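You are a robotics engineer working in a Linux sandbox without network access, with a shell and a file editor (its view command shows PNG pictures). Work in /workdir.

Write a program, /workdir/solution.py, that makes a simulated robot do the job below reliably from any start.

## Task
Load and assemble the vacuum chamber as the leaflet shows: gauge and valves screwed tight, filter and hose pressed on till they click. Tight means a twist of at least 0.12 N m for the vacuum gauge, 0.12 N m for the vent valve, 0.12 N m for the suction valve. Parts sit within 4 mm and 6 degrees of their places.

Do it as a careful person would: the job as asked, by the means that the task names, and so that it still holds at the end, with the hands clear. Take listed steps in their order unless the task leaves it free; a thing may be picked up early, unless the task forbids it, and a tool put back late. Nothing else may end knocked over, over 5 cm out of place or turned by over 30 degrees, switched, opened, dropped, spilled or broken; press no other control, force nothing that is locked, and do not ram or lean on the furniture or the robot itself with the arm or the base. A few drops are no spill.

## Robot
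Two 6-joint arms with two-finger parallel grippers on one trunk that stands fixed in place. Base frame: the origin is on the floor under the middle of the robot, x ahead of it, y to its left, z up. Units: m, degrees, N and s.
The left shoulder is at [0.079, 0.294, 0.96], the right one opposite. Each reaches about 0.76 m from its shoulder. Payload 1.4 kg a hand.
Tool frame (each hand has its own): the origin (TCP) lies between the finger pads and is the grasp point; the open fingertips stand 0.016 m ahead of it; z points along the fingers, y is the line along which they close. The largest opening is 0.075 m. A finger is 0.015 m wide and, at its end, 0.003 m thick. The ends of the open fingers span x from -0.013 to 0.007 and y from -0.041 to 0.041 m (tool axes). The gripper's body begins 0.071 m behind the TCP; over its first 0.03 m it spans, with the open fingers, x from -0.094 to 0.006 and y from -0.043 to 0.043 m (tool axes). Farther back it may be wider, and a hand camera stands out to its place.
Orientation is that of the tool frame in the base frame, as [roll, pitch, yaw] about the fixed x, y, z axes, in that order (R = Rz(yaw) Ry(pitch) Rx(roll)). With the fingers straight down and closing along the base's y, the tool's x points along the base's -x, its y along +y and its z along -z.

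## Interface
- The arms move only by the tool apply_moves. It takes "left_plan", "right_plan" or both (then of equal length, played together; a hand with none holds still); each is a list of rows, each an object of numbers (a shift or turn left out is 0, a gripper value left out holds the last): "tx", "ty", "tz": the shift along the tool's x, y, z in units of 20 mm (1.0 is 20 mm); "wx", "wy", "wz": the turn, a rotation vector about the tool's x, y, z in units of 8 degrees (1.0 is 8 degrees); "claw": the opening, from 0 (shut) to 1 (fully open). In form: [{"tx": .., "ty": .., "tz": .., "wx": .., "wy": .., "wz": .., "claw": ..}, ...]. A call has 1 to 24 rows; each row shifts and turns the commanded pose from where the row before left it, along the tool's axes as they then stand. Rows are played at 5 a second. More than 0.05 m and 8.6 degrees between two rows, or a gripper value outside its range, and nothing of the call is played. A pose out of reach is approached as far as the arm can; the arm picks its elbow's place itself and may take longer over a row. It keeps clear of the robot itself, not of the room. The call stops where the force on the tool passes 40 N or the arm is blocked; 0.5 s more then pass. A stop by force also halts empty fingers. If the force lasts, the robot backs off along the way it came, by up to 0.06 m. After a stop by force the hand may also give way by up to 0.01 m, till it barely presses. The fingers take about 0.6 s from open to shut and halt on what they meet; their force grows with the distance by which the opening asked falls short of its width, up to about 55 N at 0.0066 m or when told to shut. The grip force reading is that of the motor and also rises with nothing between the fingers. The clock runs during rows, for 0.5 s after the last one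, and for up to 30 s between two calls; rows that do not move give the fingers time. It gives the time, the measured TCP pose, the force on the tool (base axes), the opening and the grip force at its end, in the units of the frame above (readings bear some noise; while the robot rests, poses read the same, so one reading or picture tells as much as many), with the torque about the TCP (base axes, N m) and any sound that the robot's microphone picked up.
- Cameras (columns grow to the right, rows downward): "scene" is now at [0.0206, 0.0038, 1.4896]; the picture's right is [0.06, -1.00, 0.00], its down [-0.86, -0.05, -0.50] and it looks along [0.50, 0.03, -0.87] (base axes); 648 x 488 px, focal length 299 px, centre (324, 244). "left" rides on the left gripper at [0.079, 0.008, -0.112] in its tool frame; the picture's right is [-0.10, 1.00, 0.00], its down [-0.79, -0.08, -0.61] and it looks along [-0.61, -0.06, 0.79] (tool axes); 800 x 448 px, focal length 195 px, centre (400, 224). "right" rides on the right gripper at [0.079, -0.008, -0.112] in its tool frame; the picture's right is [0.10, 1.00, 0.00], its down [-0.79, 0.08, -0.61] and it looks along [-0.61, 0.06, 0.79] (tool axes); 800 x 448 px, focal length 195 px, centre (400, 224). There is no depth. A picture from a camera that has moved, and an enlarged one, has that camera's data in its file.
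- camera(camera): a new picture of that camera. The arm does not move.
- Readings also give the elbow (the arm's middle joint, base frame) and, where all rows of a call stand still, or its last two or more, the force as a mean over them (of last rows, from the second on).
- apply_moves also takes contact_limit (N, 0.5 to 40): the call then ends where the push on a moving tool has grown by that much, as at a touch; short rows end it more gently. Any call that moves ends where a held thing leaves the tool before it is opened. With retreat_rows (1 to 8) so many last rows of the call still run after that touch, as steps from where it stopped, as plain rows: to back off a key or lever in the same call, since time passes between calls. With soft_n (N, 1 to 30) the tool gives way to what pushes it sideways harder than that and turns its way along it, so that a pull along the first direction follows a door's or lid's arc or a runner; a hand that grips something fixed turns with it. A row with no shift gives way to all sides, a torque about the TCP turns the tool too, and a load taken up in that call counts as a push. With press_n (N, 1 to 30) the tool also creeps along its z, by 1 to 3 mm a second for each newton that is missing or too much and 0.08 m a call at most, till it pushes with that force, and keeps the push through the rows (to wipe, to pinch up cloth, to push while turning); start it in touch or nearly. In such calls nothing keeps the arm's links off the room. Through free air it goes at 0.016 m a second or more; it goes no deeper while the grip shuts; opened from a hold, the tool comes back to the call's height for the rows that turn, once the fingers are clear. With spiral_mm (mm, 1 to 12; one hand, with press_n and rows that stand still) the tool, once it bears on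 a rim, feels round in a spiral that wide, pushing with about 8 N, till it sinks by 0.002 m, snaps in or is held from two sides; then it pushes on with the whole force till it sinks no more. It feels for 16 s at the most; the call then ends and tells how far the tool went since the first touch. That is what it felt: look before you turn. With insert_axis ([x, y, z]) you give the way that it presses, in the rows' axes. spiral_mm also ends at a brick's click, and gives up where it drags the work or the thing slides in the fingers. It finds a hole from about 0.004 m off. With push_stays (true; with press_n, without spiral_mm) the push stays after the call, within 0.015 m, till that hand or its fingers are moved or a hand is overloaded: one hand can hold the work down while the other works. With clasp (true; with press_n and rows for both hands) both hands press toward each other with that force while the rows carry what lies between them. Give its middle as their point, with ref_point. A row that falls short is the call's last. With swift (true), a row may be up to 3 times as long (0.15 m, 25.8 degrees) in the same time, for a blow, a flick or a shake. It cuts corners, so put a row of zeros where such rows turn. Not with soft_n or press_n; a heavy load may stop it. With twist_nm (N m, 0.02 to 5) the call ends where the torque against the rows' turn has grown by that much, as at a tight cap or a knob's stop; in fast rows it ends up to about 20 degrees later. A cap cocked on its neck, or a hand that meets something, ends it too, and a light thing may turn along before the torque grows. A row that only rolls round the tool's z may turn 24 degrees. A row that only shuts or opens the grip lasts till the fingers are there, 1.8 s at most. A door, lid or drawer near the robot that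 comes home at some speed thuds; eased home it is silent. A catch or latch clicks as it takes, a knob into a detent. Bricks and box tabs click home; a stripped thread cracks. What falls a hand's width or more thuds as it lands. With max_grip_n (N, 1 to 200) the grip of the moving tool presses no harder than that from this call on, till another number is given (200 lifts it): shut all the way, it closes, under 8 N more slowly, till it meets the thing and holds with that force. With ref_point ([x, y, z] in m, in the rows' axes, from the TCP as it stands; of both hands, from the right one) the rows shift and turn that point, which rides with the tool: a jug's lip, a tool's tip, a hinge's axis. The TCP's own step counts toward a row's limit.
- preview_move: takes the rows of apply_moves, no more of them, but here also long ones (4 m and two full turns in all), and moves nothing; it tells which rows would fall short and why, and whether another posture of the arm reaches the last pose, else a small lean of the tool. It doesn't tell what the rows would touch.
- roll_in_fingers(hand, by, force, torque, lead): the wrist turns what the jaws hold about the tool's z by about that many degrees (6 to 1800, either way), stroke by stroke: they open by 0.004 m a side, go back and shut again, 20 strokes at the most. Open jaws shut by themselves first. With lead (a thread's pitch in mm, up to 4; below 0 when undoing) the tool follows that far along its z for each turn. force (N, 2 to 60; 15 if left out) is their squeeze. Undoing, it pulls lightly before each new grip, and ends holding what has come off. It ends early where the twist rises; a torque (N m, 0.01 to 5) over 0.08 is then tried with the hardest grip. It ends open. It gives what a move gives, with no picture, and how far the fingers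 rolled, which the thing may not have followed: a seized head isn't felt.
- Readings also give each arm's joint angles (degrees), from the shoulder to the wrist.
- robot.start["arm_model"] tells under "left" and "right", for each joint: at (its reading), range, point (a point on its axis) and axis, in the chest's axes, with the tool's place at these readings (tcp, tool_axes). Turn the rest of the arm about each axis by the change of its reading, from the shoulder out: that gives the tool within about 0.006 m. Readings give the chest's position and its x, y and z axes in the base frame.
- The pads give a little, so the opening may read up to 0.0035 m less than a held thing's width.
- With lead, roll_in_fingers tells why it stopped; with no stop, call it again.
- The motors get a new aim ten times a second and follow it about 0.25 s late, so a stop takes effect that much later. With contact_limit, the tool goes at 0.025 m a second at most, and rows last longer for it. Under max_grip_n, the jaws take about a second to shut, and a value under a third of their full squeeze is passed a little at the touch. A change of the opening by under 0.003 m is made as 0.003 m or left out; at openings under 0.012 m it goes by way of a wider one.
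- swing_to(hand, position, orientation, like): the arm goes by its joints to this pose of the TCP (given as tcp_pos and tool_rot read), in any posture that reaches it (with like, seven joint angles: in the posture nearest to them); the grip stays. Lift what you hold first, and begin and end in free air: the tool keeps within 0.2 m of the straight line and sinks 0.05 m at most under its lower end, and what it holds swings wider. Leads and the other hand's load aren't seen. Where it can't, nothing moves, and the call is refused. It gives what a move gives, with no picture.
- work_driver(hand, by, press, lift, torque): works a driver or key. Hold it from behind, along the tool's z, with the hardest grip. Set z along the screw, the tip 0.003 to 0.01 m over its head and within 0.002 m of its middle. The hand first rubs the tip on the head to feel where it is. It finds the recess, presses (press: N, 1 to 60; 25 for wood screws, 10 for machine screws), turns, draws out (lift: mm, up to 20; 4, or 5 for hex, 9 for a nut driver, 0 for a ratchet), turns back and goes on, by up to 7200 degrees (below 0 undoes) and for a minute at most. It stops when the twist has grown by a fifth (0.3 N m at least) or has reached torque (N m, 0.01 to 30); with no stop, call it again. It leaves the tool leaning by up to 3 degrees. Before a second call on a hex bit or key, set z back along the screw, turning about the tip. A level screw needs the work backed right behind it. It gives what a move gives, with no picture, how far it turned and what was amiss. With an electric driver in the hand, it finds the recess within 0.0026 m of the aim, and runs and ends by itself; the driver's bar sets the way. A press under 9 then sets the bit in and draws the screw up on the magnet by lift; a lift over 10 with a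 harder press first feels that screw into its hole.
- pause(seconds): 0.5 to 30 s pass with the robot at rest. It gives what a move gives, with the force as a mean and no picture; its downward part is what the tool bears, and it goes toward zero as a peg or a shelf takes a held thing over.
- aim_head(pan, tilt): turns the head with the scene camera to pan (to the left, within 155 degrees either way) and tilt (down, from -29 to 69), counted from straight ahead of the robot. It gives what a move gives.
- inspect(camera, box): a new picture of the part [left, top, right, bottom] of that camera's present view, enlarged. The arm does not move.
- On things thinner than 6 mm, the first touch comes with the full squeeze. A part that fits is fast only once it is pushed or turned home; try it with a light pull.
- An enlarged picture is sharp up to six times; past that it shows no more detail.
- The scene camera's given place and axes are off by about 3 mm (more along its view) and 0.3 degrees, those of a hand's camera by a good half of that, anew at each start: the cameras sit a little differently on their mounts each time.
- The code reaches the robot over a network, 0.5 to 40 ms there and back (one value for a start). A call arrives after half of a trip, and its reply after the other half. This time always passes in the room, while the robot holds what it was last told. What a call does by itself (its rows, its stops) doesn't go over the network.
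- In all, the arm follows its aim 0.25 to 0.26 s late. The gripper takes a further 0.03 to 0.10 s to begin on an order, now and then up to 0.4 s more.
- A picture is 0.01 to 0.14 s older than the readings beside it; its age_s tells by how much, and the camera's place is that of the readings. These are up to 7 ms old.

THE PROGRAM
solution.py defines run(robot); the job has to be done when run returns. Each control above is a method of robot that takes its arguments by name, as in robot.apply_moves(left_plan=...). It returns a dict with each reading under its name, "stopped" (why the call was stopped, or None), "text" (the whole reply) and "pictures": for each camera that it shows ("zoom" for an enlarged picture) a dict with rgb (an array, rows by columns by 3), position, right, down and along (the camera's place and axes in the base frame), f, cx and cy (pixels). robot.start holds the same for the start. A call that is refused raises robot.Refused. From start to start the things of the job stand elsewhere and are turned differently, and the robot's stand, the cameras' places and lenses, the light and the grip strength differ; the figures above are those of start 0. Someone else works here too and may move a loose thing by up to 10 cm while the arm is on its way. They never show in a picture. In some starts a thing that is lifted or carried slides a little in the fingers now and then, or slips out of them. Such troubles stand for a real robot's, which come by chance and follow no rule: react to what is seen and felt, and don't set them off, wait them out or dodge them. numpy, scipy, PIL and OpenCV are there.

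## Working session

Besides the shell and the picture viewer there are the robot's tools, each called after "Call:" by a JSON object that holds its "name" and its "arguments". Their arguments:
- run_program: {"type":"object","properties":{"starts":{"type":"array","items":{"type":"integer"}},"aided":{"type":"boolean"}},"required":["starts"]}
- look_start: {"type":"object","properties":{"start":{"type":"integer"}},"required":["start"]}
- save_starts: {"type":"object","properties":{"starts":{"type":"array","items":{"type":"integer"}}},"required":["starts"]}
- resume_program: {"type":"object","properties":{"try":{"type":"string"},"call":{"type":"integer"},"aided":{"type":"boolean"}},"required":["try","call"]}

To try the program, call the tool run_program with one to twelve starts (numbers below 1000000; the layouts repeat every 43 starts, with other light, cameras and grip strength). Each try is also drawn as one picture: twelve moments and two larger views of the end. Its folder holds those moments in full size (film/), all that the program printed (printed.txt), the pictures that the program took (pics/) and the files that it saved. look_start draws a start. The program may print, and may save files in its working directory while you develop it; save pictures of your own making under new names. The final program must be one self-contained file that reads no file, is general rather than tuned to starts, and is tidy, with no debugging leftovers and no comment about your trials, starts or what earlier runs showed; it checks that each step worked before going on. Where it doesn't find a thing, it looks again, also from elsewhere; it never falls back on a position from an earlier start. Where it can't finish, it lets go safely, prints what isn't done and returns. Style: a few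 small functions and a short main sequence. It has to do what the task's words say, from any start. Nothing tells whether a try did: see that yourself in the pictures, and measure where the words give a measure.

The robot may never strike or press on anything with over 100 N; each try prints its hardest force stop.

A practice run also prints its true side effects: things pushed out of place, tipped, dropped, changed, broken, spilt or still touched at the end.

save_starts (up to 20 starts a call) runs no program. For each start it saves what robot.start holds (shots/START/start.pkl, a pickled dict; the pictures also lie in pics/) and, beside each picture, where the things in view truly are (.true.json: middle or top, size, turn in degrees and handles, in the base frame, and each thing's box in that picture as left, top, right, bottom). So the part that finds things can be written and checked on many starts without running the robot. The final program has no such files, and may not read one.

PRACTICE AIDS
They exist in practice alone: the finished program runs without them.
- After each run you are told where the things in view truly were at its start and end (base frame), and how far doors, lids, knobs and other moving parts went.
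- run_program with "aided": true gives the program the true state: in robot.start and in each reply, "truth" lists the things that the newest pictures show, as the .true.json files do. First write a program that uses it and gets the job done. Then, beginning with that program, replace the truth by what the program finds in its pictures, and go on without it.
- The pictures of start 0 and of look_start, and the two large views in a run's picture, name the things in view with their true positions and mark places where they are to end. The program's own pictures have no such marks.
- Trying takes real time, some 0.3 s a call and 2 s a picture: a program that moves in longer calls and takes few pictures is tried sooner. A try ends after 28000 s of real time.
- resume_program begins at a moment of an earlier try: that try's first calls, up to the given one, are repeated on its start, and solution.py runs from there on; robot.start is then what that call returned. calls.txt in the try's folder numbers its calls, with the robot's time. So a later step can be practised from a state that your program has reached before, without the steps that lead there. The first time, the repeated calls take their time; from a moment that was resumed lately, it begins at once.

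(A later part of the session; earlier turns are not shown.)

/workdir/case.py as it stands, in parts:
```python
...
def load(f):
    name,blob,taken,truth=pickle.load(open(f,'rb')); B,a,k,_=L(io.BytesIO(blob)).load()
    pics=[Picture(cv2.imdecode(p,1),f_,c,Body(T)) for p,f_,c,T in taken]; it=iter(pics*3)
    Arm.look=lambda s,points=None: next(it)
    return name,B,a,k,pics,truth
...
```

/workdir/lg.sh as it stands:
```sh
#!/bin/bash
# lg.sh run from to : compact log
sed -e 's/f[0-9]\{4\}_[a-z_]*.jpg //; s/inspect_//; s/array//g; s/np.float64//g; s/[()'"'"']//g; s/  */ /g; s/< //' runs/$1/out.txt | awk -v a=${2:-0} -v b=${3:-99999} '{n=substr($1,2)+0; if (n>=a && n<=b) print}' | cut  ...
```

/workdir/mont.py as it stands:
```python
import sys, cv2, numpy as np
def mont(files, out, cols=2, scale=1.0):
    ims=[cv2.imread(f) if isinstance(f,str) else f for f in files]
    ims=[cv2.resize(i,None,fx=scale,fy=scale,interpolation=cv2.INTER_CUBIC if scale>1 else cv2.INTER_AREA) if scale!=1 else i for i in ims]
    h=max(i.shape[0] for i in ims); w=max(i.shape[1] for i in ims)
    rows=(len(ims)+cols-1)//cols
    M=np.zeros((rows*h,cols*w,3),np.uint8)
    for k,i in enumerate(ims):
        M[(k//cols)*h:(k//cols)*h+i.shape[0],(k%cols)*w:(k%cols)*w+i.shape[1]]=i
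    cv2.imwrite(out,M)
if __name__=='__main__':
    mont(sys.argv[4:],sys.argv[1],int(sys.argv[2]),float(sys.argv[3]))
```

```bash
cd /workdir && ./lg.sh 031_start4 | cut -c1-190 | sed -n 1,200p
```

```text
[1 323s] STATE 1 lid
[1 323s] > approach lid
[3 328s] part right lid [0.61], [-2.2 0.5 2. ] tilt 0/0
[3 328s] approach lid right [ 358. -164. 774.] pitch 20 yaw -2 cost 1.1 open 49 hold [-0. -2.4 35.6] -> right [377. 68. 862.] pitch 20 yaw 1
[3 328s] > pick
[6 337s] part right lid [0.6], [-1.5 -0.3 2.5] tilt 0/0
[10 342s] load right [0.53], [ 0.2 -0.5 3.4] tilt 3/2, w 24.1
[10 342s] > line_up right gasket
[11 344s] TROUBLE in line_up the right arm was stopped: stopped in row 6 right hand: the held thing left the tool; the commanded pose is now the measured one
[11 344s] > clear_hands
[24 351s] survey pump ? leaf 16 lid 0 pot 2 hold 1 gaug 1 suct 6 vent 4 filt 3 coup 5
[24 351s] STATE 24 lid
[24 351s] > approach lid
[26 377s] part right lid [0.61], [-1.2 0.4 2.4] tilt 0/0
[26 377s] approach lid right [ 340. -170. 774.] pitch 20 yaw -3 cost 1.1 open 49 hold [-0. -2.4 35.6] -> right [377. 68. 862.] pitch 20 yaw 1
[26 377s] > pick
[29 386s] part right lid [0.6], [-0.2 -1.1 2.5] tilt 0/0
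[33 391s] load right [0.51], [ 0.2 -0.9 3. ] tilt 2/2, w 24.4
[33 391s] > line_up right gasket
[35 395s] load right [0.56], [1.5 3.8 3.2] tilt 2/2, w 24.4
[36 395s] chamber right gasket [0.65, 0.3, 0.31, 0.0, 0.55], [0.2 4.3 2.9] tilt 0/0, yaw -159.2/113.0, rel [-33.9 24.6 40.3]
[42 413s] load right [0.56], [0.9 1.5 3.5] tilt 1/1, w 24.4
[43 413s] chamber right gasket [0.8, 0.0, 0.0, 0.0, 0.09], [0.1 2.2 2.7] tilt 0/0, yaw -159.2/113.0, rel [-1. -2.3 21.8]
[47 424s] load right [0.56], [0.3 1.6 3.6] tilt 0/1, w 24.4
[48 424s] chamber right gasket [0.76, 0.0, 0.0, 0.0, 0.08], [0. 2.6 1.3] tilt 0/0, yaw -159.2/113.0, rel [ 0.6 -0.3 21.3]
[53 429s] chamber right gasket [0.71, 0.0, 0.0, 0.0, 0.0], [-0.5 3.8 1.3] tilt 0/0, yaw -159.2/113.0, None
[54 429s] sits right lid gasket True, [0.52], [0.1 3.1 4.8] tilt 0/0, [-1.3, 0.6, 0. ]
[54 429s] DONE lid
[65 437s] survey pump ? leaf 16 pot 2 hold 1 gaug 1 suct 6 vent 4 filt 3 coup 5
[65 437s] STATE 65 gauge
[65 437s] > set_on_stud gauge lid
[65 437s] > approach gauge
[67 459s] part right gauge [0.86], [ 4.2 1.7 -2.6] tilt 0/0
[67 459s] approach gauge right [ 564. -331. 775.] pitch 20 yaw -59 cost 0.4 open 72 hold [ 0. 0. 38.] -> right [437. 75. 887.] pitch 20 yaw 45
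[67 459s] > pick
[70 466s] part right gauge [0.85], [ 4.2 0.6 -2.5] tilt 1/0
[74 472s] load right [0.76], [ 5.1 -0.1 -1.1] tilt 1/1, w 46.2
[74 472s] > line_up right lid
[76 477s] load right [0.53], [-1.1 3.3 5. ] tilt 2/2, w 46.2
[77 477s] chamber right lid [0.65, 0.0, 0.08, 0.0, 0.0, 0.0], [-0.8 3.7 4.7] tilt 0/0, yaw -89.8/-90.0, rel [ 4.1 54.3 47.8]
[82 492s] load right [0.64], [0.3 5.5 0.6] tilt 3/3, w 46.2
[83 492s] chamber right lid [0.66, 0.0, 0.01, 0.0, 0.0, 0.0], [-0.1 4.3 4.8] tilt 0/0, yaw -89.8/-90.0, rel [-0.9 55.6 29.4]
[87 503s] load right [0.66], [0.5 3.6 1.2] tilt 0/1, w 46.2
[88 503s] chamber right lid [0.65, 0.0, 0.0, 0.0, 0.0, 0.0], [0.1 2.8 4.9] tilt 0/0, yaw -89.9/-90.0, rel [-1.7 56.4 33.9]
[90 507s] load right [0.66], [0.3 4.5 0.8] tilt 0/1, w 46.2
[91 507s] chamber right lid [0.63, 0.0, 0.83, 0.0, 0.0, 0.0], [-0.9 2.7 4.8] tilt 0/0, yaw -89.9/-90.0, rel [ 0.4 57.2 33.5]
[96 516s] load right [0.69], [2. 4.5 0.2] tilt 1/0, w 46.2
[97 516s] chamber right lid [0.57, 0.0, 0.0, 0.0, 0.0, 0.0], [0.8 3.6 4.6] tilt 0/0, yaw -90.1/-91.0, rel [-0.2 57.1 24. ]
[100 519s] > tighten gauge lid
[100 519s] best_stroke gauge left [438. 74. 884.] pitch 5 yaw 84, 180
[104 531s] chamber left lid [0.47, 0.0, 0.52, 0.0, 0.0, 0.0, 0.55], [-4.2 0.1 0.4] tilt 0/0, yaw -92.3/-92.0, None
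[105 531s] chamber left lid [0.53, 0.0, 0.54, 0.0, 0.0, 0.0, 0.5], [-4. -0.3 1.3] tilt 0/0, yaw -92.3/-92.0, None
[106 531s] sits left gauge lid True, [0.47], [-2.9 -1.1 -0.7] tilt 0/0, [0.6, 1.1, 0. ]
[116 560s] stroke 180 180 None w 67.7 F [1.0, -0.2, 4.1] M [-0.07, 0.04, 0.06]
[119 568s] chamber left lid [0.51, 0.0, 0.54, 0.0, 0.0, 0.0, 0.66], [-3.6 -1.3 2. ] tilt 0/0, yaw -92.5/-93.0, None
[127 585s] stroke 360 180 None w 68.1 F [5.5, -2.7, 6.8] M [0.15, 0.42, 0.03]
[130 594s] chamber left lid [0.53, 0.0, 0.57, 0.0, 0.0, 0.0, 0.63], [-4.1 -2.3 2.3] tilt 0/0, yaw -92.9/-93.0, None
[137 610s] stroke 540 180 None w 68.4 F [4.6, -3.3, 6.6] M [0.11, 0.35, 0.0]
[140 619s] chamber left lid [0.46, 0.0, 0.51, 0.0, 0.0, 0.0, 0.68], [-3.3 -1.9 1.3] tilt 0/0, yaw -93.0/-93.0, None
[144 624s] stroke 549 9 stopped in row 5 left hand: w 68.4 F [-0.9, 0.1, -0.2] M [-0.15, -0.36, -0.05]
[146 625s] chamber left lid [0.51, 0.0, 0.4, 0.0, 0.0, 0.0, 0.59], [-3.5 -1.9 2.4] tilt 0/0, yaw -93.2/-93.0, None
[152 633s] stroke 569 20 stopped in row 8 left hand: w 67.7 F [-0.9, 0.3, 0.3] M [-0.13, -0.28, 0.0]
[154 634s] chamber left lid [0.58, 0.0, 0.21, 0.0, 0.0, 0.0, 0.6], [-3.5 -3.5 3.1] tilt 0/0, yaw -93.4/-93.0, None
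[161 642s] stroke 580 11 stopped in row 4 left hand: w 68.1 F [-0.2, -1.1, -0.1] M [-0.13, -0.34, -0.05]
[163 643s] chamber left lid [0.62, 0.0, 0.21, 0.0, 0.0, 0.0, 0.53], [-3.4 -3.5 3.5] tilt 0/0, yaw -93.4/-93.0, None
[170 650s] stroke 590 9 stopped in row 3 left hand: w 67.7 F [0.1, -0.4, 0.3] M [-0.12, -0.33, 0.01]
[172 651s] chamber left lid [0.56, 0.0, 0.35, 0.0, 0.0, 0.0, 0.65], [-3.5 -3.2 2.5] tilt 0/0, yaw -93.4/-93.0, None
[176 658s] stroke 613 23 stopped in row 8 left hand: w 68.4 F [0.3, -0.6, -0.2] M [-0.12, -0.3, -0.04]
[178 660s] chamber left lid [0.61, 0.0, 0.29, 0.0, 0.0, 0.0, 0.57], [-3.8 -3.3 3.4] tilt 0/0, yaw -93.5/-93.0, None
[185 668s] stroke 630 17 stopped in row 5 left hand: w 68.4 F [0.6, -0.2, 0.5] M [-0.15, -0.31, -0.02]
[187 669s] chamber left lid [0.57, 0.0, 0.61, 0.0, 0.0, 0.0, 0.59], [-2.7 -2.2 2.8] tilt 0/0, yaw -93.2/-93.0, None
[194 679s] stroke 667 37 stopped in row 12 left hand: w 67.3 F [0.3, 0.2, 0.2] M [-0.23, -0.22, -0.03]
[196 681s] chamber left lid [0.54, 0.0, 0.66, 0.0, 0.0, 0.0, 0.65], [-3.3 -3. 2.7] tilt 0/0, yaw -93.6/-94.0, None
[203 699s] stroke 847 180 None w 67.7 F [4.0, -2.4, 7.5] M [0.08, 0.32, 0.02]
[206 707s] chamber left lid [0.56, 0.0, 0.7, 0.0, 0.0, 0.0, 0.58], [-3.4 -3. 2.9] tilt 0/0, yaw -93.7/-94.0, None
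[211 716s] stroke 868 22 stopped in row 12 left hand: w 68.1 F [-1.3, 0.3, -0.2] M [-0.15, -0.32, -0.03]
[213 717s] chamber left lid [0.59, 0.0, 0.52, 0.0, 0.0, 0.0, 0.63], [-2.7 -3.6 3.2] tilt 0/0, yaw -93.9/-94.0, None
[221 742s] stroke 1005 137 stopped in row 19 left hand: w 68.1 F [-0.1, -0.3, 0.3] M [-0.04, 0.06, 0.0]
[224 748s] chamber left lid [0.62, 0.0, 0.72, 0.0, 0.0, 0.0, 0.28], [-3.5 -2.4 3.3] tilt 0/0, yaw -94.3/-94.0, None
[229 754s] stroke 1007 2 stopped in row 3 left hand: w 68.1 F [1.6, -0.6, 1.4] M [-0.03, -0.14, -0.06]
[231 755s] chamber left lid [0.62, 0.0, 0.7, 0.0, 0.0, 0.0, 0.21], [-2.4 -3. 4.8] tilt 0/0, yaw -95.9/-96.0, None
[237 762s] stroke 1007 1 stopped in row 3 left hand: w 67.7 F [-1.0, 0.1, -1.1] M [-0.03, -0.32, 0.11]
[239 763s] chamber left lid [0.64, 0.0, 0.61, 0.0, 0.0, 0.0, 0.22], [-1.9 -1.5 4. ] tilt 0/0, yaw -96.0/-96.0, None
[246 771s] stroke 1007 0 stopped in row 3 left hand: w 68.1 F [1.9, -0.5, 0.0] M [-0.06, -0.1, 0.03]
[248 772s] chamber left lid [0.62, 0.0, 0.72, 0.0, 0.0, 0.0, 0.22], [-2.4 -2.9 3.8] tilt 0/0, yaw -95.8/-96.0, None
[255 779s] stroke 1008 0 stopped in row 3 left hand: w 67.7 F [-0.6, -0.3, -0.2] M [-0.06, -0.27, 0.01]
[257 780s] chamber left lid [0.62, 0.0, 0.7, 0.0, 0.0, 0.0, 0.17], [-2.2 -3.8 5.1] tilt 0/0, yaw -96.1/-96.0, None
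[261 785s] stroke 1009 1 stopped in row 5 left hand: w 68.1 F [-0.5, -0.8, -0.9] M [-0.12, -0.3, 0.1]
[264 787s] chamber left lid [0.65, 0.0, 0.78, 0.0, 0.0, 0.0, 0.73], [-4.3 -3. 4.2] tilt 0/0, yaw -96.0/-96.0, None
[265 787s] sits left gauge lid True, [0.74], [-3.5 -2.1 0.4] tilt 0/0, [-0.7, -0. , 0. ]
[265 787s] DONE gauge
[266 792s] STATE 266 suction valve
[266 792s] > set_on_stud suction valve lid
[266 792s] > approach suction valve
[269 800s] part right suction valve [0.73], [ 0.7 4.9 -0.8] tilt 92/91
[269 800s] approach suction valve right [ 597. -135. 758.] pitch 28 yaw -38 cost 1.9 open 48 hold [-3.6 6.9 25.5] -> right [ 337. -101. 761.] pitch 29 yaw 120
[269 800s] > pick
[272 809s] part right suction valve [0.84], [ 2.7 1.9 -4. ] tilt 91/91
[274 813s] part right suction valve [0.84], [ 2.8 0.9 -4.1] tilt 90/91
[278 818s] load right [0.83], [ 4.1 0.2 -2.4] tilt 91/91, w 25.9
[278 818s] > lay_down right
[278 818s] TROUBLE in lay_down a pose is out of the right arms reach
[278 818s] TROUBLE in set_on_stud a pose is out of the right arms reach
[278 818s] > clear_hands
[278 818s] > put_back right
[297 836s] survey pump ? leaf 16 pot 3 hold 1 suct 6 vent 4 filt 3 coup 5
[297 836s] STATE 297 vent valve
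[297 836s] > set_on_stud vent valve lid
[297 836s] > approach vent valve
[300 861s] part right vent valve [0.73], [-3.3 5. -1.7] tilt 90/91
[300 861s] approach vent valve right [580. -46. 754.] pitch 40 yaw 75 cost 2.0 open 48 hold [-2.5 4.8 34.5] -> right [348. 17. 883.] pitch -50 yaw -68
[300 861s] > pick
[303 870s] part right vent valve [0.7], [-3.1 4.6 -3. ] tilt 91/91
[307 876s] load right [0.69], [-2.6 4.6 -0.5] tilt 90/90, w 25.5
[307 876s] > line_up right lid
[310 884s] load right [0.67], [-2. -0.1 -3.7] tilt 3/2, w 25.5
[311 884s] chamber right lid [0.7, 0.0, 0.82, 0.0, 0.0, 0.0], [-3.5 0. 16. ] tilt 0/0, yaw -95.4/-96.0, rel [ 56.1 -25. 56.9]
[314 891s] load right [0.68], [-1.8 0.3 -3.5] tilt 2/2, w 25.5
[315 891s] chamber right lid [0.72, 0.0, 0.0, 0.0, 0.0, 0.0], [-3. -0.3 16. ] tilt 0/0, yaw -95.4/-96.0, rel [ 46.8 -29.4 33.9]
[319 903s] load right [0.7], [-1.5 -0.2 -3.8] tilt 0/0, w 25.5
[320 903s] chamber right lid [0.71, 0.0, 0.0, 0.0, 0.0, 0.0], [-2.1 -1.1 16.2] tilt 0/0, yaw -95.6/-96.0, rel [ 48.2 -28.4 32.4]
[324 907s] load right [0.69], [-2.2 -0. -2. ] tilt 1/0, w 25.5
[325 907s] chamber right lid [0.7, 0.0, 0.0, 0.0, 0.0, 0.0], [-2.3 -0.2 16.9] tilt 0/0, yaw -95.1/-96.0, rel [ 48.2 -28.4 23.5]
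[328 911s] > tighten vent valve lid
[328 911s] best_stroke vent valve left [347. 23. 875.] pitch 0 yaw 71, 180
[331 921s] chamber left lid [0.62, 0.0, 0.75, 0.0, 0.0, 0.09, 0.48], [-3.4 -3.2 17.1] tilt 0/0, yaw -94.7/-96.0, None
[332 921s] chamber left lid [0.62, 0.0, 0.79, 0.0, 0.0, 0.09, 0.49], [-3.5 -3.4 17.2] tilt 0/0, yaw -94.5/-96.0, None
[333 921s] sits left vent valve lid True, [0.5], [-0.9 -3.6 0.3] tilt 0/0, [-2.3, -0.1, 0. ]
[342 946s] stroke 179 179 None w 44.0 F [4.3, -2.3, 5.8] M [0.07, 0.31, 0.02]
[345 955s] chamber left lid [0.62, 0.0, 0.47, 0.0, 0.0, 0.07, 0.41], [-3.7 -4. 17.3] tilt 0/0, yaw -95.2/-96.0, None
[352 971s] stroke 358 179 None w 44.0 F [-0.7, 0.2, 4.1] M [0.03, -0.27, 0.06]
[355 980s] chamber left lid [0.61, 0.0, 0.25, 0.0, 0.0, 0.08, 0.37], [-2.4 -3.9 17.4] tilt 0/0, yaw -95.4/-96.0, None
[361 996s] stroke 538 180 None w 44.0 F [5.1, -3.1, 5.9] M [0.15, 0.19, 0.07]
[364 1004s] chamber left lid [0.61, 0.0, 0.48, 0.0, 0.0, 0.07, 0.25], [-3.4 -4.2 17.3] tilt 0/0, yaw -95.4/-96.0, None
[370 1020s] stroke 718 180 None w 44.0 F [0.4, -0.6, 5.5] M [-0.18, -0.44, 0.06]
[373 1028s] chamber left lid [0.61, 0.0, 0.4, 0.0, 0.0, 0.08, 0.23], [-3.4 -4.2 17.4] tilt 0/0, yaw -95.3/-96.0, None
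[377 1037s] stroke 760 42 stopped in row 15 left hand: w 44.0 F [0.2, 0.7, -0.3] M [-0.25, -0.19, 0.01]
[379 1039s] chamber left lid [0.62, 0.0, 0.19, 0.0, 0.0, 0.14, 0.18], [-2.1 -3.7 17.2] tilt 0/0, yaw -94.0/-94.0, None
[388 1057s] stroke 939 179 None w 43.7 F [1.2, 0.7, 6.0] M [-0.08, -0.14, -0.01]
[391 1065s] chamber left lid [0.63, 0.0, 0.16, 0.0, 0.0, 0.14, 0.15], [-2.7 -4.1 17.2] tilt 0/0, yaw -94.1/-94.0, None
[398 1087s] stroke 1046 107 stopped in row 7 left hand: w 43.7 F [1.7, -0.5, 1.5] M [-0.05, 0.03, 0.03]
[401 1089s] chamber left lid [0.69, 0.0, 0.0, 0.0, 0.0, 0.0, 0.35], [-5. -0.7 20.1] tilt 0/0, yaw -94.5/-95.0, None
[402 1089s] sits left vent valve lid True, [0.55], [-2.9 -1. 2.3] tilt 0/0, [-1.2, -0.1, 0. ]
[402 1089s] DONE vent valve
[404 1096s] STATE 404 suction valve
[404 1096s] > set_on_stud suction valve lid
[404 1096s] > approach suction valve
[407 1104s] part right suction valve [0.71], [ 0.5 3.4 -0.5] tilt 92/91
[407 1104s] approach suction valve right [ 589. -134. 758.] pitch 28 yaw -39 cost 1.9 open 48 hold [-3.7 6.9 25.5] -> right [ 337. -101. 761.] pitch 29 yaw 120
[407 1104s] > pick
[411 1118s] part right suction valve [0.84], [ 3. -0.5 -3.9] tilt 91/91
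[413 1121s] part right suction valve [0.84], [ 2.9 -0.4 -4. ] tilt 91/91
[417 1127s] load right [0.84], [ 3.7 -0.3 -2.5] tilt 91/91, w 25.9
[417 1127s] > lay_down right
[417 1127s] TROUBLE in lay_down a pose is out of the right arms reach
[417 1127s] TROUBLE in set_on_stud a pose is out of the right arms reach
[417 1127s] > clear_hands
[417 1127s] > put_back right
[436 1145s] survey pump ? leaf 16 pot 4 hold 1 suct 6 filt 3 coup 5
[436 1145s] STATE 436 suction valve
[436 1145s] > set_on_stud suction valve lid
[436 1145s] > approach suction valve
[439 1166s] part right suction valve [0.74], [ 1.4 4.3 -1.4] tilt 92/91
[439 1166s] approach suction valve right [ 590. -136. 757.] pitch 28 yaw -39 cost 1.9 open 48 hold [-3.7 6.9 25.5] -> right [ 337. -101. 761.] pitch 29 yaw 120
[439 1166s] > pick
[442 1176s] part right suction valve [0.84], [ 3. 1.2 -3.5] tilt 91/91
[444 1179s] part right suction valve [0.84], [ 2.9 0.6 -4. ] tilt 91/91
[448 1185s] load right [0.85], [ 3.9 0.5 -2.4] tilt 91/92, w 25.9
[448 1185s] > lay_down right
[448 1185s] TROUBLE in lay_down a pose is out of the right arms reach
[448 1185s] TROUBLE in set_on_stud a pose is out of the right arms reach
[448 1185s] cpu 121
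[449 1185s] END chamber pot [0. 0. 0.] -90.0 0
[449 1185s] END cup carrier [ 0. 1. -2.] -89.0 0
[449 1185s] END silicone cup [-1. 43. -3.] 98.0 0
[449 1185s] END silicone cup [ 1. -40. -3.] -81.0 0
[449 1185s] END rim gasket [-1. 0. 39.] 111.0 0
[449 1185s] END chamber lid [-1. -1. 60.] -95.0 0
[449 1185s] END vacuum gauge [55. -6. 85.] 149.0 0
[449 1185s] END vent valve [-35. -47. 88.] -95.0 0
[449 1185s] END suction valve [ 206. -209. 0.] 48.0 92
[449 1185s] END air filter [ 202. -274. -33.] 95.0 93
[449 1185s] END hose coupler [ 23. 366. -19.] -90.0 0
[449 1185s] END fittings holder [ 125. -243. -30.] -88.0 0
```

```bash
cd /workdir && ls v | head -80 | tr '\n' ' '; grep -il "thud\|click\|sound" runs/*/out.txt runs/*/calls.txt runs/*/printed.txt 2>/dev/null | head; python - <<'E'
import sys; sys.path.insert(0,'src'); import dev,glob,json
L=dev.load('runs/031_start4'); print([k for k in L[11]['reply']]); print(L[11]['reply']['text'][:1500])
s=set()
for r in glob.glob('runs/0*'):
    try: L=dev.load(r)
    except Exception: continue
    for e in L:
        t=e['reply'].get('text','')
        for l in t.split('\n'):
            if any(w in l for w in ('sound','thud','click','heard')): s.add(l[:200])
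        for k in e['reply']:
            if 'sound' in k: s.add((k,str(e['reply'][k])))
print(s)
for i in range(32):
    f=glob.glob('shots/%d/pics/*scene.true.json'%i)
    if f:
        T=json.load(open(f[0])); T=T if isinstance(T,list) else T.get('things',T)
        print(i,[(t['name'],t['yaw']) for t in T if t['name']=='chamber pot'],end=' ')
E
```

```text
a.jpg a.png b.png m.jpg s0.png s1.png s10.png s11.png s12.png s15.png s16.png s18.png s2.png s3.png s5.png s6.png s7.png s9.png survey0.pkl survey1.pkl survey10.pkl survey11.pkl survey12.pkl survey15.pkl survey16.pkl survey18.pkl survey2.pkl survey3.pkl survey5.pkl survey6.pkl survey7.pkl survey9.pkl t.png ['stopped', 'text', 'time_s', 'left_tcp_pos', 'left_tool_rot', 'left_wrist_force', 'left_moment', 'left_width', 'left_grip_force', 'left_joint angles', 'left_elbow', 'right_tcp_pos', 'right_tool_rot', 'right_wrist_force', 'right_moment', 'right_width', 'right_grip_force', 'right_joint angles', 'right_elbow', "right joints allow a turn about the tool's z of", 'chest position', 'chest axes', 'head pan, tilt', 'stopped in row 6 (right hand)', 'truth', 'pictures']
time_s: 344.1
left_tcp_pos: [0.1868, 0.5663, 0.9937]
left_tool_rot: [-179.7, 15.0, -115.5]
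left_wrist_force: [0.2, 1.6, 1.6]
left_moment: [-0.01, 0.0, -0.03]
left_width: 0.0241
left_grip_force: 0.1
left_joint angles: [-64.7, 0.8, 0.0, 100.0, 64.2, 89.7, -0.2]
left_elbow: [0.0699, 0.3211, 1.224]
right_tcp_pos: [0.371, -0.136, 0.9257]
right_tool_rot: [178.0, 20.4, 174.0]
right_wrist_force: [-1.6, -2.1, -0.6]
right_moment: [0.05, 0.0, 0.03]
right_width: 0.0
right_grip_force: 41.9
right_joint angles: [28.6, 9.8, 0.0, 106.0, 46.0, 99.7, 32.6]
right_elbow: [0.117, -0.2691, 1.2201]
right joints allow a turn about the tool's z of: [80.0, -160.0]
chest position: [-0.0002, -0.0, 0.9599]
chest axes: [[1.0, 0.0, 0.0], [0.0, 1.0, 0.0], [0.0, 0.0, 1.0]]
head pan, tilt: [-0.1, 60.1]
stopped in row 6 (right hand): the held thing left the tool; the commanded pose is now the measured one
set()
0 [('chamber pot', -92.0)] 1 [('chamber pot', -91.0)] 2 [('chamber pot', -89.0)] 3 [('chamber pot', -92.0)] 4 [('chamber pot', -90.0)] 5 [('chamber pot', 93.0)] 6 [('chamber pot', -95.0)] 7 [('chamber pot', -90.0)] 8 [('chamber pot', -90.0)] 9 [('chamber pot', 86.0)] 10 [('chamber pot', -92.0)] 11 [('chamber pot', -87.0)] 12 [('chamber pot', -95.0)] 13 [('chamber pot', -90.0)] 14 [('chamber pot', -90.0)] 15 [('chamber pot', -91.0)] 16 [('chamber pot', -93.0)] 17 [('chamber pot', -86.0)] 18 [('chamber pot', -89.0)] 19 [('chamber pot', -90.0)] 20 [('chamber pot', 87.0)] 21 [('chamber pot', -101.0)] 22 [('chamber pot', -97.0)] 23 [('chamber pot', -91.0)] 24 [('chamber pot', -94.0)] 25 [('chamber pot', -89.0)] 26 [('chamber pot', 167.0)] 27 [('chamber pot', -95.0)] 28 [('chamber pot', -85.0)] 29 [('chamber pot', -87.0)] 30 [('chamber pot', -86.0)] 31 [('chamber pot', -90.0)] 
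```

```bash
cd /workdir && cat p1.py par.sh off.py; cat src/d_fit.py
```

```text
from d1 import *; import core
class Done(Exception): pass
def fetch(bench,part,goals):
    t0=time.time(); log=''
    for _ in range(4):
        o=grasps(bench,part); m=best_move(bench,o,goals); direct=m is not None
        m=m or best_move(bench,o[:60],stopovers(bench,part,goals))
        if m is None: out.append('%s:%sFAIL(%d)'%(part.name[:4],log,len(o))); part.T=goals[0][0]; raise Done
        g,goal=m; T=goal@g.pose; pitch=np.degrees(np.arctan2(-T[2,0],-T[2,2]))
        part.T=goal
        if direct: out.append('%s:%s%s%+d(%.1f)'%(part.name[:4],log,g.arm.hand[0],pitch,g.cost+strain(g.arm,T))); raise Done
        log+=g.arm.hand[0]+('^' if goal[2,2]>0.9 else '_')
    out.append('%s:%sLOOP'%(part.name[:4],log)); part.T=goals[0][0]; raise Done
core.fetch=fetch; core.uncover=lambda b,p,m:out.append('HOSE') if under_hose(b,p.p,p.corners[:,0].max()-0.004)>=10 else 0
for n in map(int,sys.argv[1:]):
    b=setup(n); Ts,h,b.spots,b.area=pickle.load(open('v/survey%d.pkl'%n,'rb')); h=h[np.linalg.norm(h-Ts['suction valve'][:3,3],axis=1)>0.06]; b.hose=Cloud(h); P=b.parts; out=[]; t0=time.time()
    for k,T in Ts.items(): P[k].T=T
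    for step,names in STAGES:
        if step is screw_on:
            g=np.array([(x,y,TABLE) for x in np.arange(0.2,0.7,0.036) for y in np.arange(-0.5,0.6,0.036)]); b.spots=g[(b.area.find_simplex(g[:,None,:2]+ring_points(0.02,0,4)[:,:2])>=0).all(1)]
        for name in names:
            p=P[name]
            try: step(b,p)
            except Done: pass
            p.base=P['carrier' if 'cup' in name else 'pot']
            if step is screw_on:
                try: arm,s=best_stroke(b,p,(P['lid'].T@stud_of(p,23))[:3,3]); out[-1]+='[%s%d/%d]'%(arm.hand[0],5*len(s)-5,angle(s[0][:3,2],-UP)+0.5)
                except Trouble: out[-1]+='[NO]'
                p.T=shifted(p.T,-0.0048*UP); P['lid'].absorb(p)
    print(n,'%.0fs'%(time.time()-t0),P['pot'].p[:2].round(2),' '.join(out),flush=True)
export OMP_NUM_THREADS=1 OPENBLAS_NUM_THREADS=1; (python $1 0 1 2 3 5 6 7 > /tmp/a.txt 2>&1 &  python $1 9 10 11 12 15 16 18 > /tmp/b.txt 2>&1; wait); cat /tmp/a.txt /tmp/b.txt
"""offline bench from a run's state"""
import sys,pickle,time; sys.path.insert(0,'/workdir/src')
from core import *; import dev
class Fake:
    def __init__(s,start): s.start=start
def offline(path,name='state.pkl'):
    st=pickle.load(open('runs/'+path+'/'+name,'rb')); bench=Bench(Fake(pickle.load(open('shots/%s/start.pkl'%path.split('start')[1],'rb'))))
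    for a,e in zip(bench.arms,st[1]): a.set_errors(e)
    for n,T in st[0].items(): bench.parts[n].T=T
    return bench
# ---------------------------------------------------------------- pictures, and fitting shapes to them

class Picture:
    def __init__(self, rgb, f, centre, camera):
        self.rgb, self.f, self.centre, self.camera = np.float32(rgb), f, centre, camera
        self.size, self.half = np.array(rgb.shape[1::-1]), None
        smooth = cv2.GaussianBlur(self.rgb, (0, 0), 0.7)
        r, g, b = cv2.split(smooth)
        level = (r + g + b) / 3 + 4 + 0.1 * float(np.median(g[::8, ::8]))
        self.maps = cv2.merge([np.log(level), (r - g) / level, ((r + g) / 2 - b) / level])
        self.cast = np.median(self.maps[::8, ::8], (0, 1)) * np.float32([0, 1, 1])

    @classmethod
    def of(cls, data):
        axes = Rotation.from_matrix(np.c_[data['right'], data['down'], data['along']]).as_matrix()
        return cls(data['rgb'], data['f'], np.array([data['cx'], data['cy']]) - 0.5, Body(frame(axes, data['position'])))

    def scale(self, point):
        """Pixels for each metre at this point."""
        return self.f / max(carry(inv(self.camera.T), point)[2], 0.02)

    def reduced(self, point, scale):
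        """This picture, halved till it has no more than that scale at the point."""
        if self.scale(point) <= scale or self.size.min() < 60:
            return self
        if self.half is None:
            w, h = self.size // 2
            small = cv2.resize(self.rgb[:2 * h, :2 * w], (w, h), interpolation=cv2.INTER_AREA)
            self.half = Picture(small, self.f / 2, (self.centre - 0.5) / 2, self.camera)
        self.half.camera = self.camera
        return self.half.reduced(point, scale)

    def project(self, points):
        local = carry(inv(self.camera.T), points)
        return self.centre + self.f * local[..., :2] / np.maximum(local[..., 2:], 1e-3)

    def rays(self, pixels):
        pixels = np.asarray(pixels, float)
        return unit(np.concatenate([(pixels - self.centre) / self.f, np.ones_like(pixels[..., :1])], -1) @ self.camera.T[:3, :3].T)

    def on_level(self, pixels, z):
        rays = self.rays(pixels)
        return self.camera.p + rays * (z - self.camera.p[2]) / np.minimum(rays[..., 2:], -1e-3)

    def inside(self, pixels, border=3):
        return ((pixels > border) & (pixels < self.size - 1 - border)).all(-1)

    def sample(self, pixels):
        return cv2.remap(self.maps, np.float32(pixels), None, cv2.INTER_LINEAR, borderMode=cv2.BORDER_REPLICATE)

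    def box_around(self, points):
        """The part of this picture, a sixth of it at least, that shows these points."""
        pixels = np.clip(self.project(points), 0, self.size)
        half = self.size * np.clip((np.ptp(pixels, axis=0) / self.size).max() * 1.25, 1 / 6, 1) / 2
        middle = np.clip((pixels.min(0) + pixels.max(0)) / 2, half, self.size - half)
        return [int(round(x)) for x in (*(middle - half), *(middle + half))]


def crests(response):
    """How clear an edge each place of a response is (0 to 1), apart from its two ends."""
    mid = response[:, 1:-1]
    return mid ** 2 / (mid ** 2 + 0.12 ** 2) * (mid >= response[:, :-2]) * (mid > response[:, 2:])


class Outline:
    """The edges of a body that a picture should show, and the change of colour across each."""

    def __init__(self, picture, body, blockers=()):
        self.picture, self.body = picture, body
        eye, scale = picture.camera.p, picture.scale(body.middle)
        self.spacing = max(body.radius / 22, 2.5 / scale)
        self.local = np.vstack([e for solid in body.solids for e in solid.edges(carry(inv(body.T), eye), self.spacing)])
        self.keep(picture.inside(self.pixels()))
        for other, shrink in [(body, 0.0002 + body.radius / 400)] + [(b, -0.001) for b in blockers if b is not body]:
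            sight = self.points() - eye
            self.keep(other.hit(eye, unit(sight), shrink)[0] > np.linalg.norm(sight, axis=1))
        aside = self.normals() * (0.0004 + body.radius / 300) * scale
        (near, behind, a), (far, ahead, b) = [body.hit(eye, picture.rays(self.pixels() + s * aside)) for s in (-1, 1)]
        real = (np.abs(ahead - behind).sum(1) > 0) | ((a * b).sum(1) < 0.8) | (np.abs(near - far) > 0.006)
        self.keep(real)
        self.contrast = (ahead - behind)[real]
        self.weight = np.where(self.contrast.any(1) | (np.maximum(near, far)[real] > 8), 1.0, 0.5)

    def keep(self, mask):
        self.local = self.local[mask]

    def points(self):
        return carry(self.body.T, self.local[:, :3])

    def pixels(self):
        return self.picture.project(self.points())

    def normals(self):
        along = unit(self.picture.project(carry(self.body.T, self.local[:, :3] + 1e-4 * self.local[:, 3:])) - self.pixels())
        return along[:, ::-1] * [1, -1]

    def response(self, reach):
        """How much each place across each edge, up to reach pixels away, looks like that edge."""
        normals, steps = self.normals(), np.arange(-reach - 1, reach + 2)
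        strip = self.pixels()[:, None] + normals[:, None] * steps[:, None]
        along = (normals[:, ::-1] * [1, -1])[:, None]
        colours = sum(self.picture.sample(strip + k * along) for k in (-1.5, 0, 1.5)) / 3
        change = colours[:, 2:] - colours[:, :-2]
        size = np.linalg.norm(change, axis=2)
        wanted = np.maximum((change * unit(self.contrast)[:, None]).sum(2), 0)
        return np.where(self.contrast.any(1)[:, None], 0.2 * size + 0.8 * wanted, 0.7 * size)

    def offsets(self, reach):
        """Pixels from each edge point to the edge that is seen, and how clear that edge is."""
        response = self.response(reach + 1)
        mid, before, after = response[:, 1:-1], response[:, :-2], response[:, 2:]
        steps, clear = np.arange(-reach, reach + 1), crests(response)
        best = np.arange(len(mid)), (clear * mid ** 0.3 * np.exp(-(steps / reach) ** 2)).argmax(1)
        bend = np.minimum(before[best] + after[best] - 2 * mid[best], -1e-6)
        return steps[best[1]] + np.clip((before[best] - after[best]) / (2 * bend), -0.5, 0.5), clear[best]

    def slopes(self):
        """Pixels across the edge for each metre that its point moves."""
        camera = self.picture.camera
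        local, normals = carry(inv(camera.T), self.points()), self.normals()
        slope = np.c_[normals, -(normals * local[:, :2]).sum(1) / local[:, 2]] * self.picture.f / local[:, 2:]
        return slope @ camera.T[:3, :3].T

    def agreement(self):
        """The share of the edges that is seen where it should be."""
        if len(self.local) < 8:
            return 0.0
        offset, clear = self.offsets(3)
        return float((self.weight * clear * np.exp(-(offset / 1.8) ** 2)).sum() / self.weight.sum())


def agreement(picture, body, blockers=()):
    return Outline(picture.reduced(body.middle, 3500), body, blockers).agreement()


def best_shift(picture, bodies, blockers, likely, doubt):
    """The shift, within some doubt (m) of the likely one, that lays the bodies' outlines best on edges; and the share that is missed."""
    shifts = np.mgrid[-9:9.1:0.75, -9:9.1:0.75, -7.5:7.6:1.5].reshape(3, -1).T / 1000
    score, total = np.zeros(len(shifts)), 0
    for body in bodies:
        outline = Outline(picture.reduced(body.middle, 3000), body, blockers)
        if len(outline.local):
            steps = np.rint(np.float32(shifts + likely) @ np.float32(outline.slopes().T)).astype(np.int32)
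            reach, weight = np.abs(steps).max(), outline.weight * outline.spacing / 0.005
            clear = ndimage.gaussian_filter1d(crests(outline.response(reach + 1)), 1.2) * 3
            score, total = score + clear[np.arange(len(clear)), steps + reach] @ weight, total + weight.sum()
    best = np.argmax(score / (total + 60) - (shifts ** 2).sum(1) / (8 * doubt) ** 2)
    return likely + shifts[best], (total - score[best]) / (total + 30)


def fit(pictures, bodies, doubts, blockers=(), reaches=(5, 2.5, 1.2, 0.6)):
    """Moves the bodies and cameras named in doubts till the outlines lie on edges, sought within each reach (mm) in turn."""
    doubt = np.concatenate(list(doubts.values()))
    moved = np.zeros(len(doubt))
    for millimetres in reaches:
        outlines = [Outline(p.reduced(b.middle, 6500 / millimetres), b, [*blockers, *bodies]) for p in pictures for b in bodies]
        outlines = [o for o in outlines if len(o.local)]
        for _ in range(4):
            H, g = np.eye(len(doubt)), -moved
            for o in outlines:
                reach = max(2, round(millimetres / 1000 * o.picture.scale(o.body.middle)))
                (offset, clear), slope, points = o.offsets(reach), o.slopes(), o.points()
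                J = np.hstack([np.c_[np.cross(points - b.middle, slope), slope] * ((b is o.body) - (b is o.picture.camera))
                               for b in doubts]) * doubt
                w = o.weight * clear / (1 + (2.5 * offset / reach) ** 2) ** 2 / (0.4 * reach) ** 2 * min(1, 60 / len(offset))
                H, g = H + J.T @ (J * w[:, None]), g + J.T @ (w * offset)
            step = np.linalg.solve(H, g)
            moved += step
            for b, twist in zip(doubts, (step * doubt).reshape(-1, 6)):
                b.nudge(twist)
    return outlines
```

```bash
cd /workdir && ls runs | tr '\n' ' '; ls runs/001_start0/pics 2>/dev/null | head -30; ls pics | head; ls old; ls shots/5 shots/5/pics
```

```text
001_start0 003_start6 005_start0 006_start0 006_start23 006_start4 007_start4 008_start29 008_start4 009_start0 010_start4 011_start4 012_start4 013_start4 014_start4 015_start4 016_start4 017_start4 018_start4 019_start4 020_start4 021_start4 022_start4 023_start4 024_start0 024_start1 025_start10 025_start11 025_start12 025_start15 025_start16 025_start18 025_start2 025_start3 025_start5 025_start6 025_start7 025_start9 026_start0 026_start11 026_start12 026_start16 026_start4 026_start9 027_start0 028_start0 029_start0 030_start0 030_start16 030_start4 031_start4 000_left.json
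000_left.png
000_right.json
000_right.png
000_scene.json
000_scene.png
001_zoom.json
001_zoom.png
002_zoom.json
002_zoom.png
003_zoom.json
003_zoom.png
004_zoom.json
004_zoom.png
005_zoom.json
005_zoom.png
006_zoom.json
006_zoom.png
007_zoom.json
007_zoom.png
008_zoom.json
008_zoom.png
009_zoom.json
009_zoom.png
hooks2.py
refine.py
src1
src2
t1.py
t10.py
t11.py
t12.py
t13.py
t14.py
t15.py
t16.py
t2.py
t3.py
t4.py
t5.py
t6.py
t7.py
t8.py
t9.py
shots/5:
pics
start.pkl

shots/5/pics:
000_left.json
000_left.png
000_left.true.json
000_right.json
000_right.png
000_right.true.json
000_scene.json
000_scene.png
000_scene.true.json
```

```bash
cd /workdir && python mont.py v/m.jpg 3 0.7 runs/001_start0/pics/00[1-9]_zoom.png
```

```text
(no output)
```

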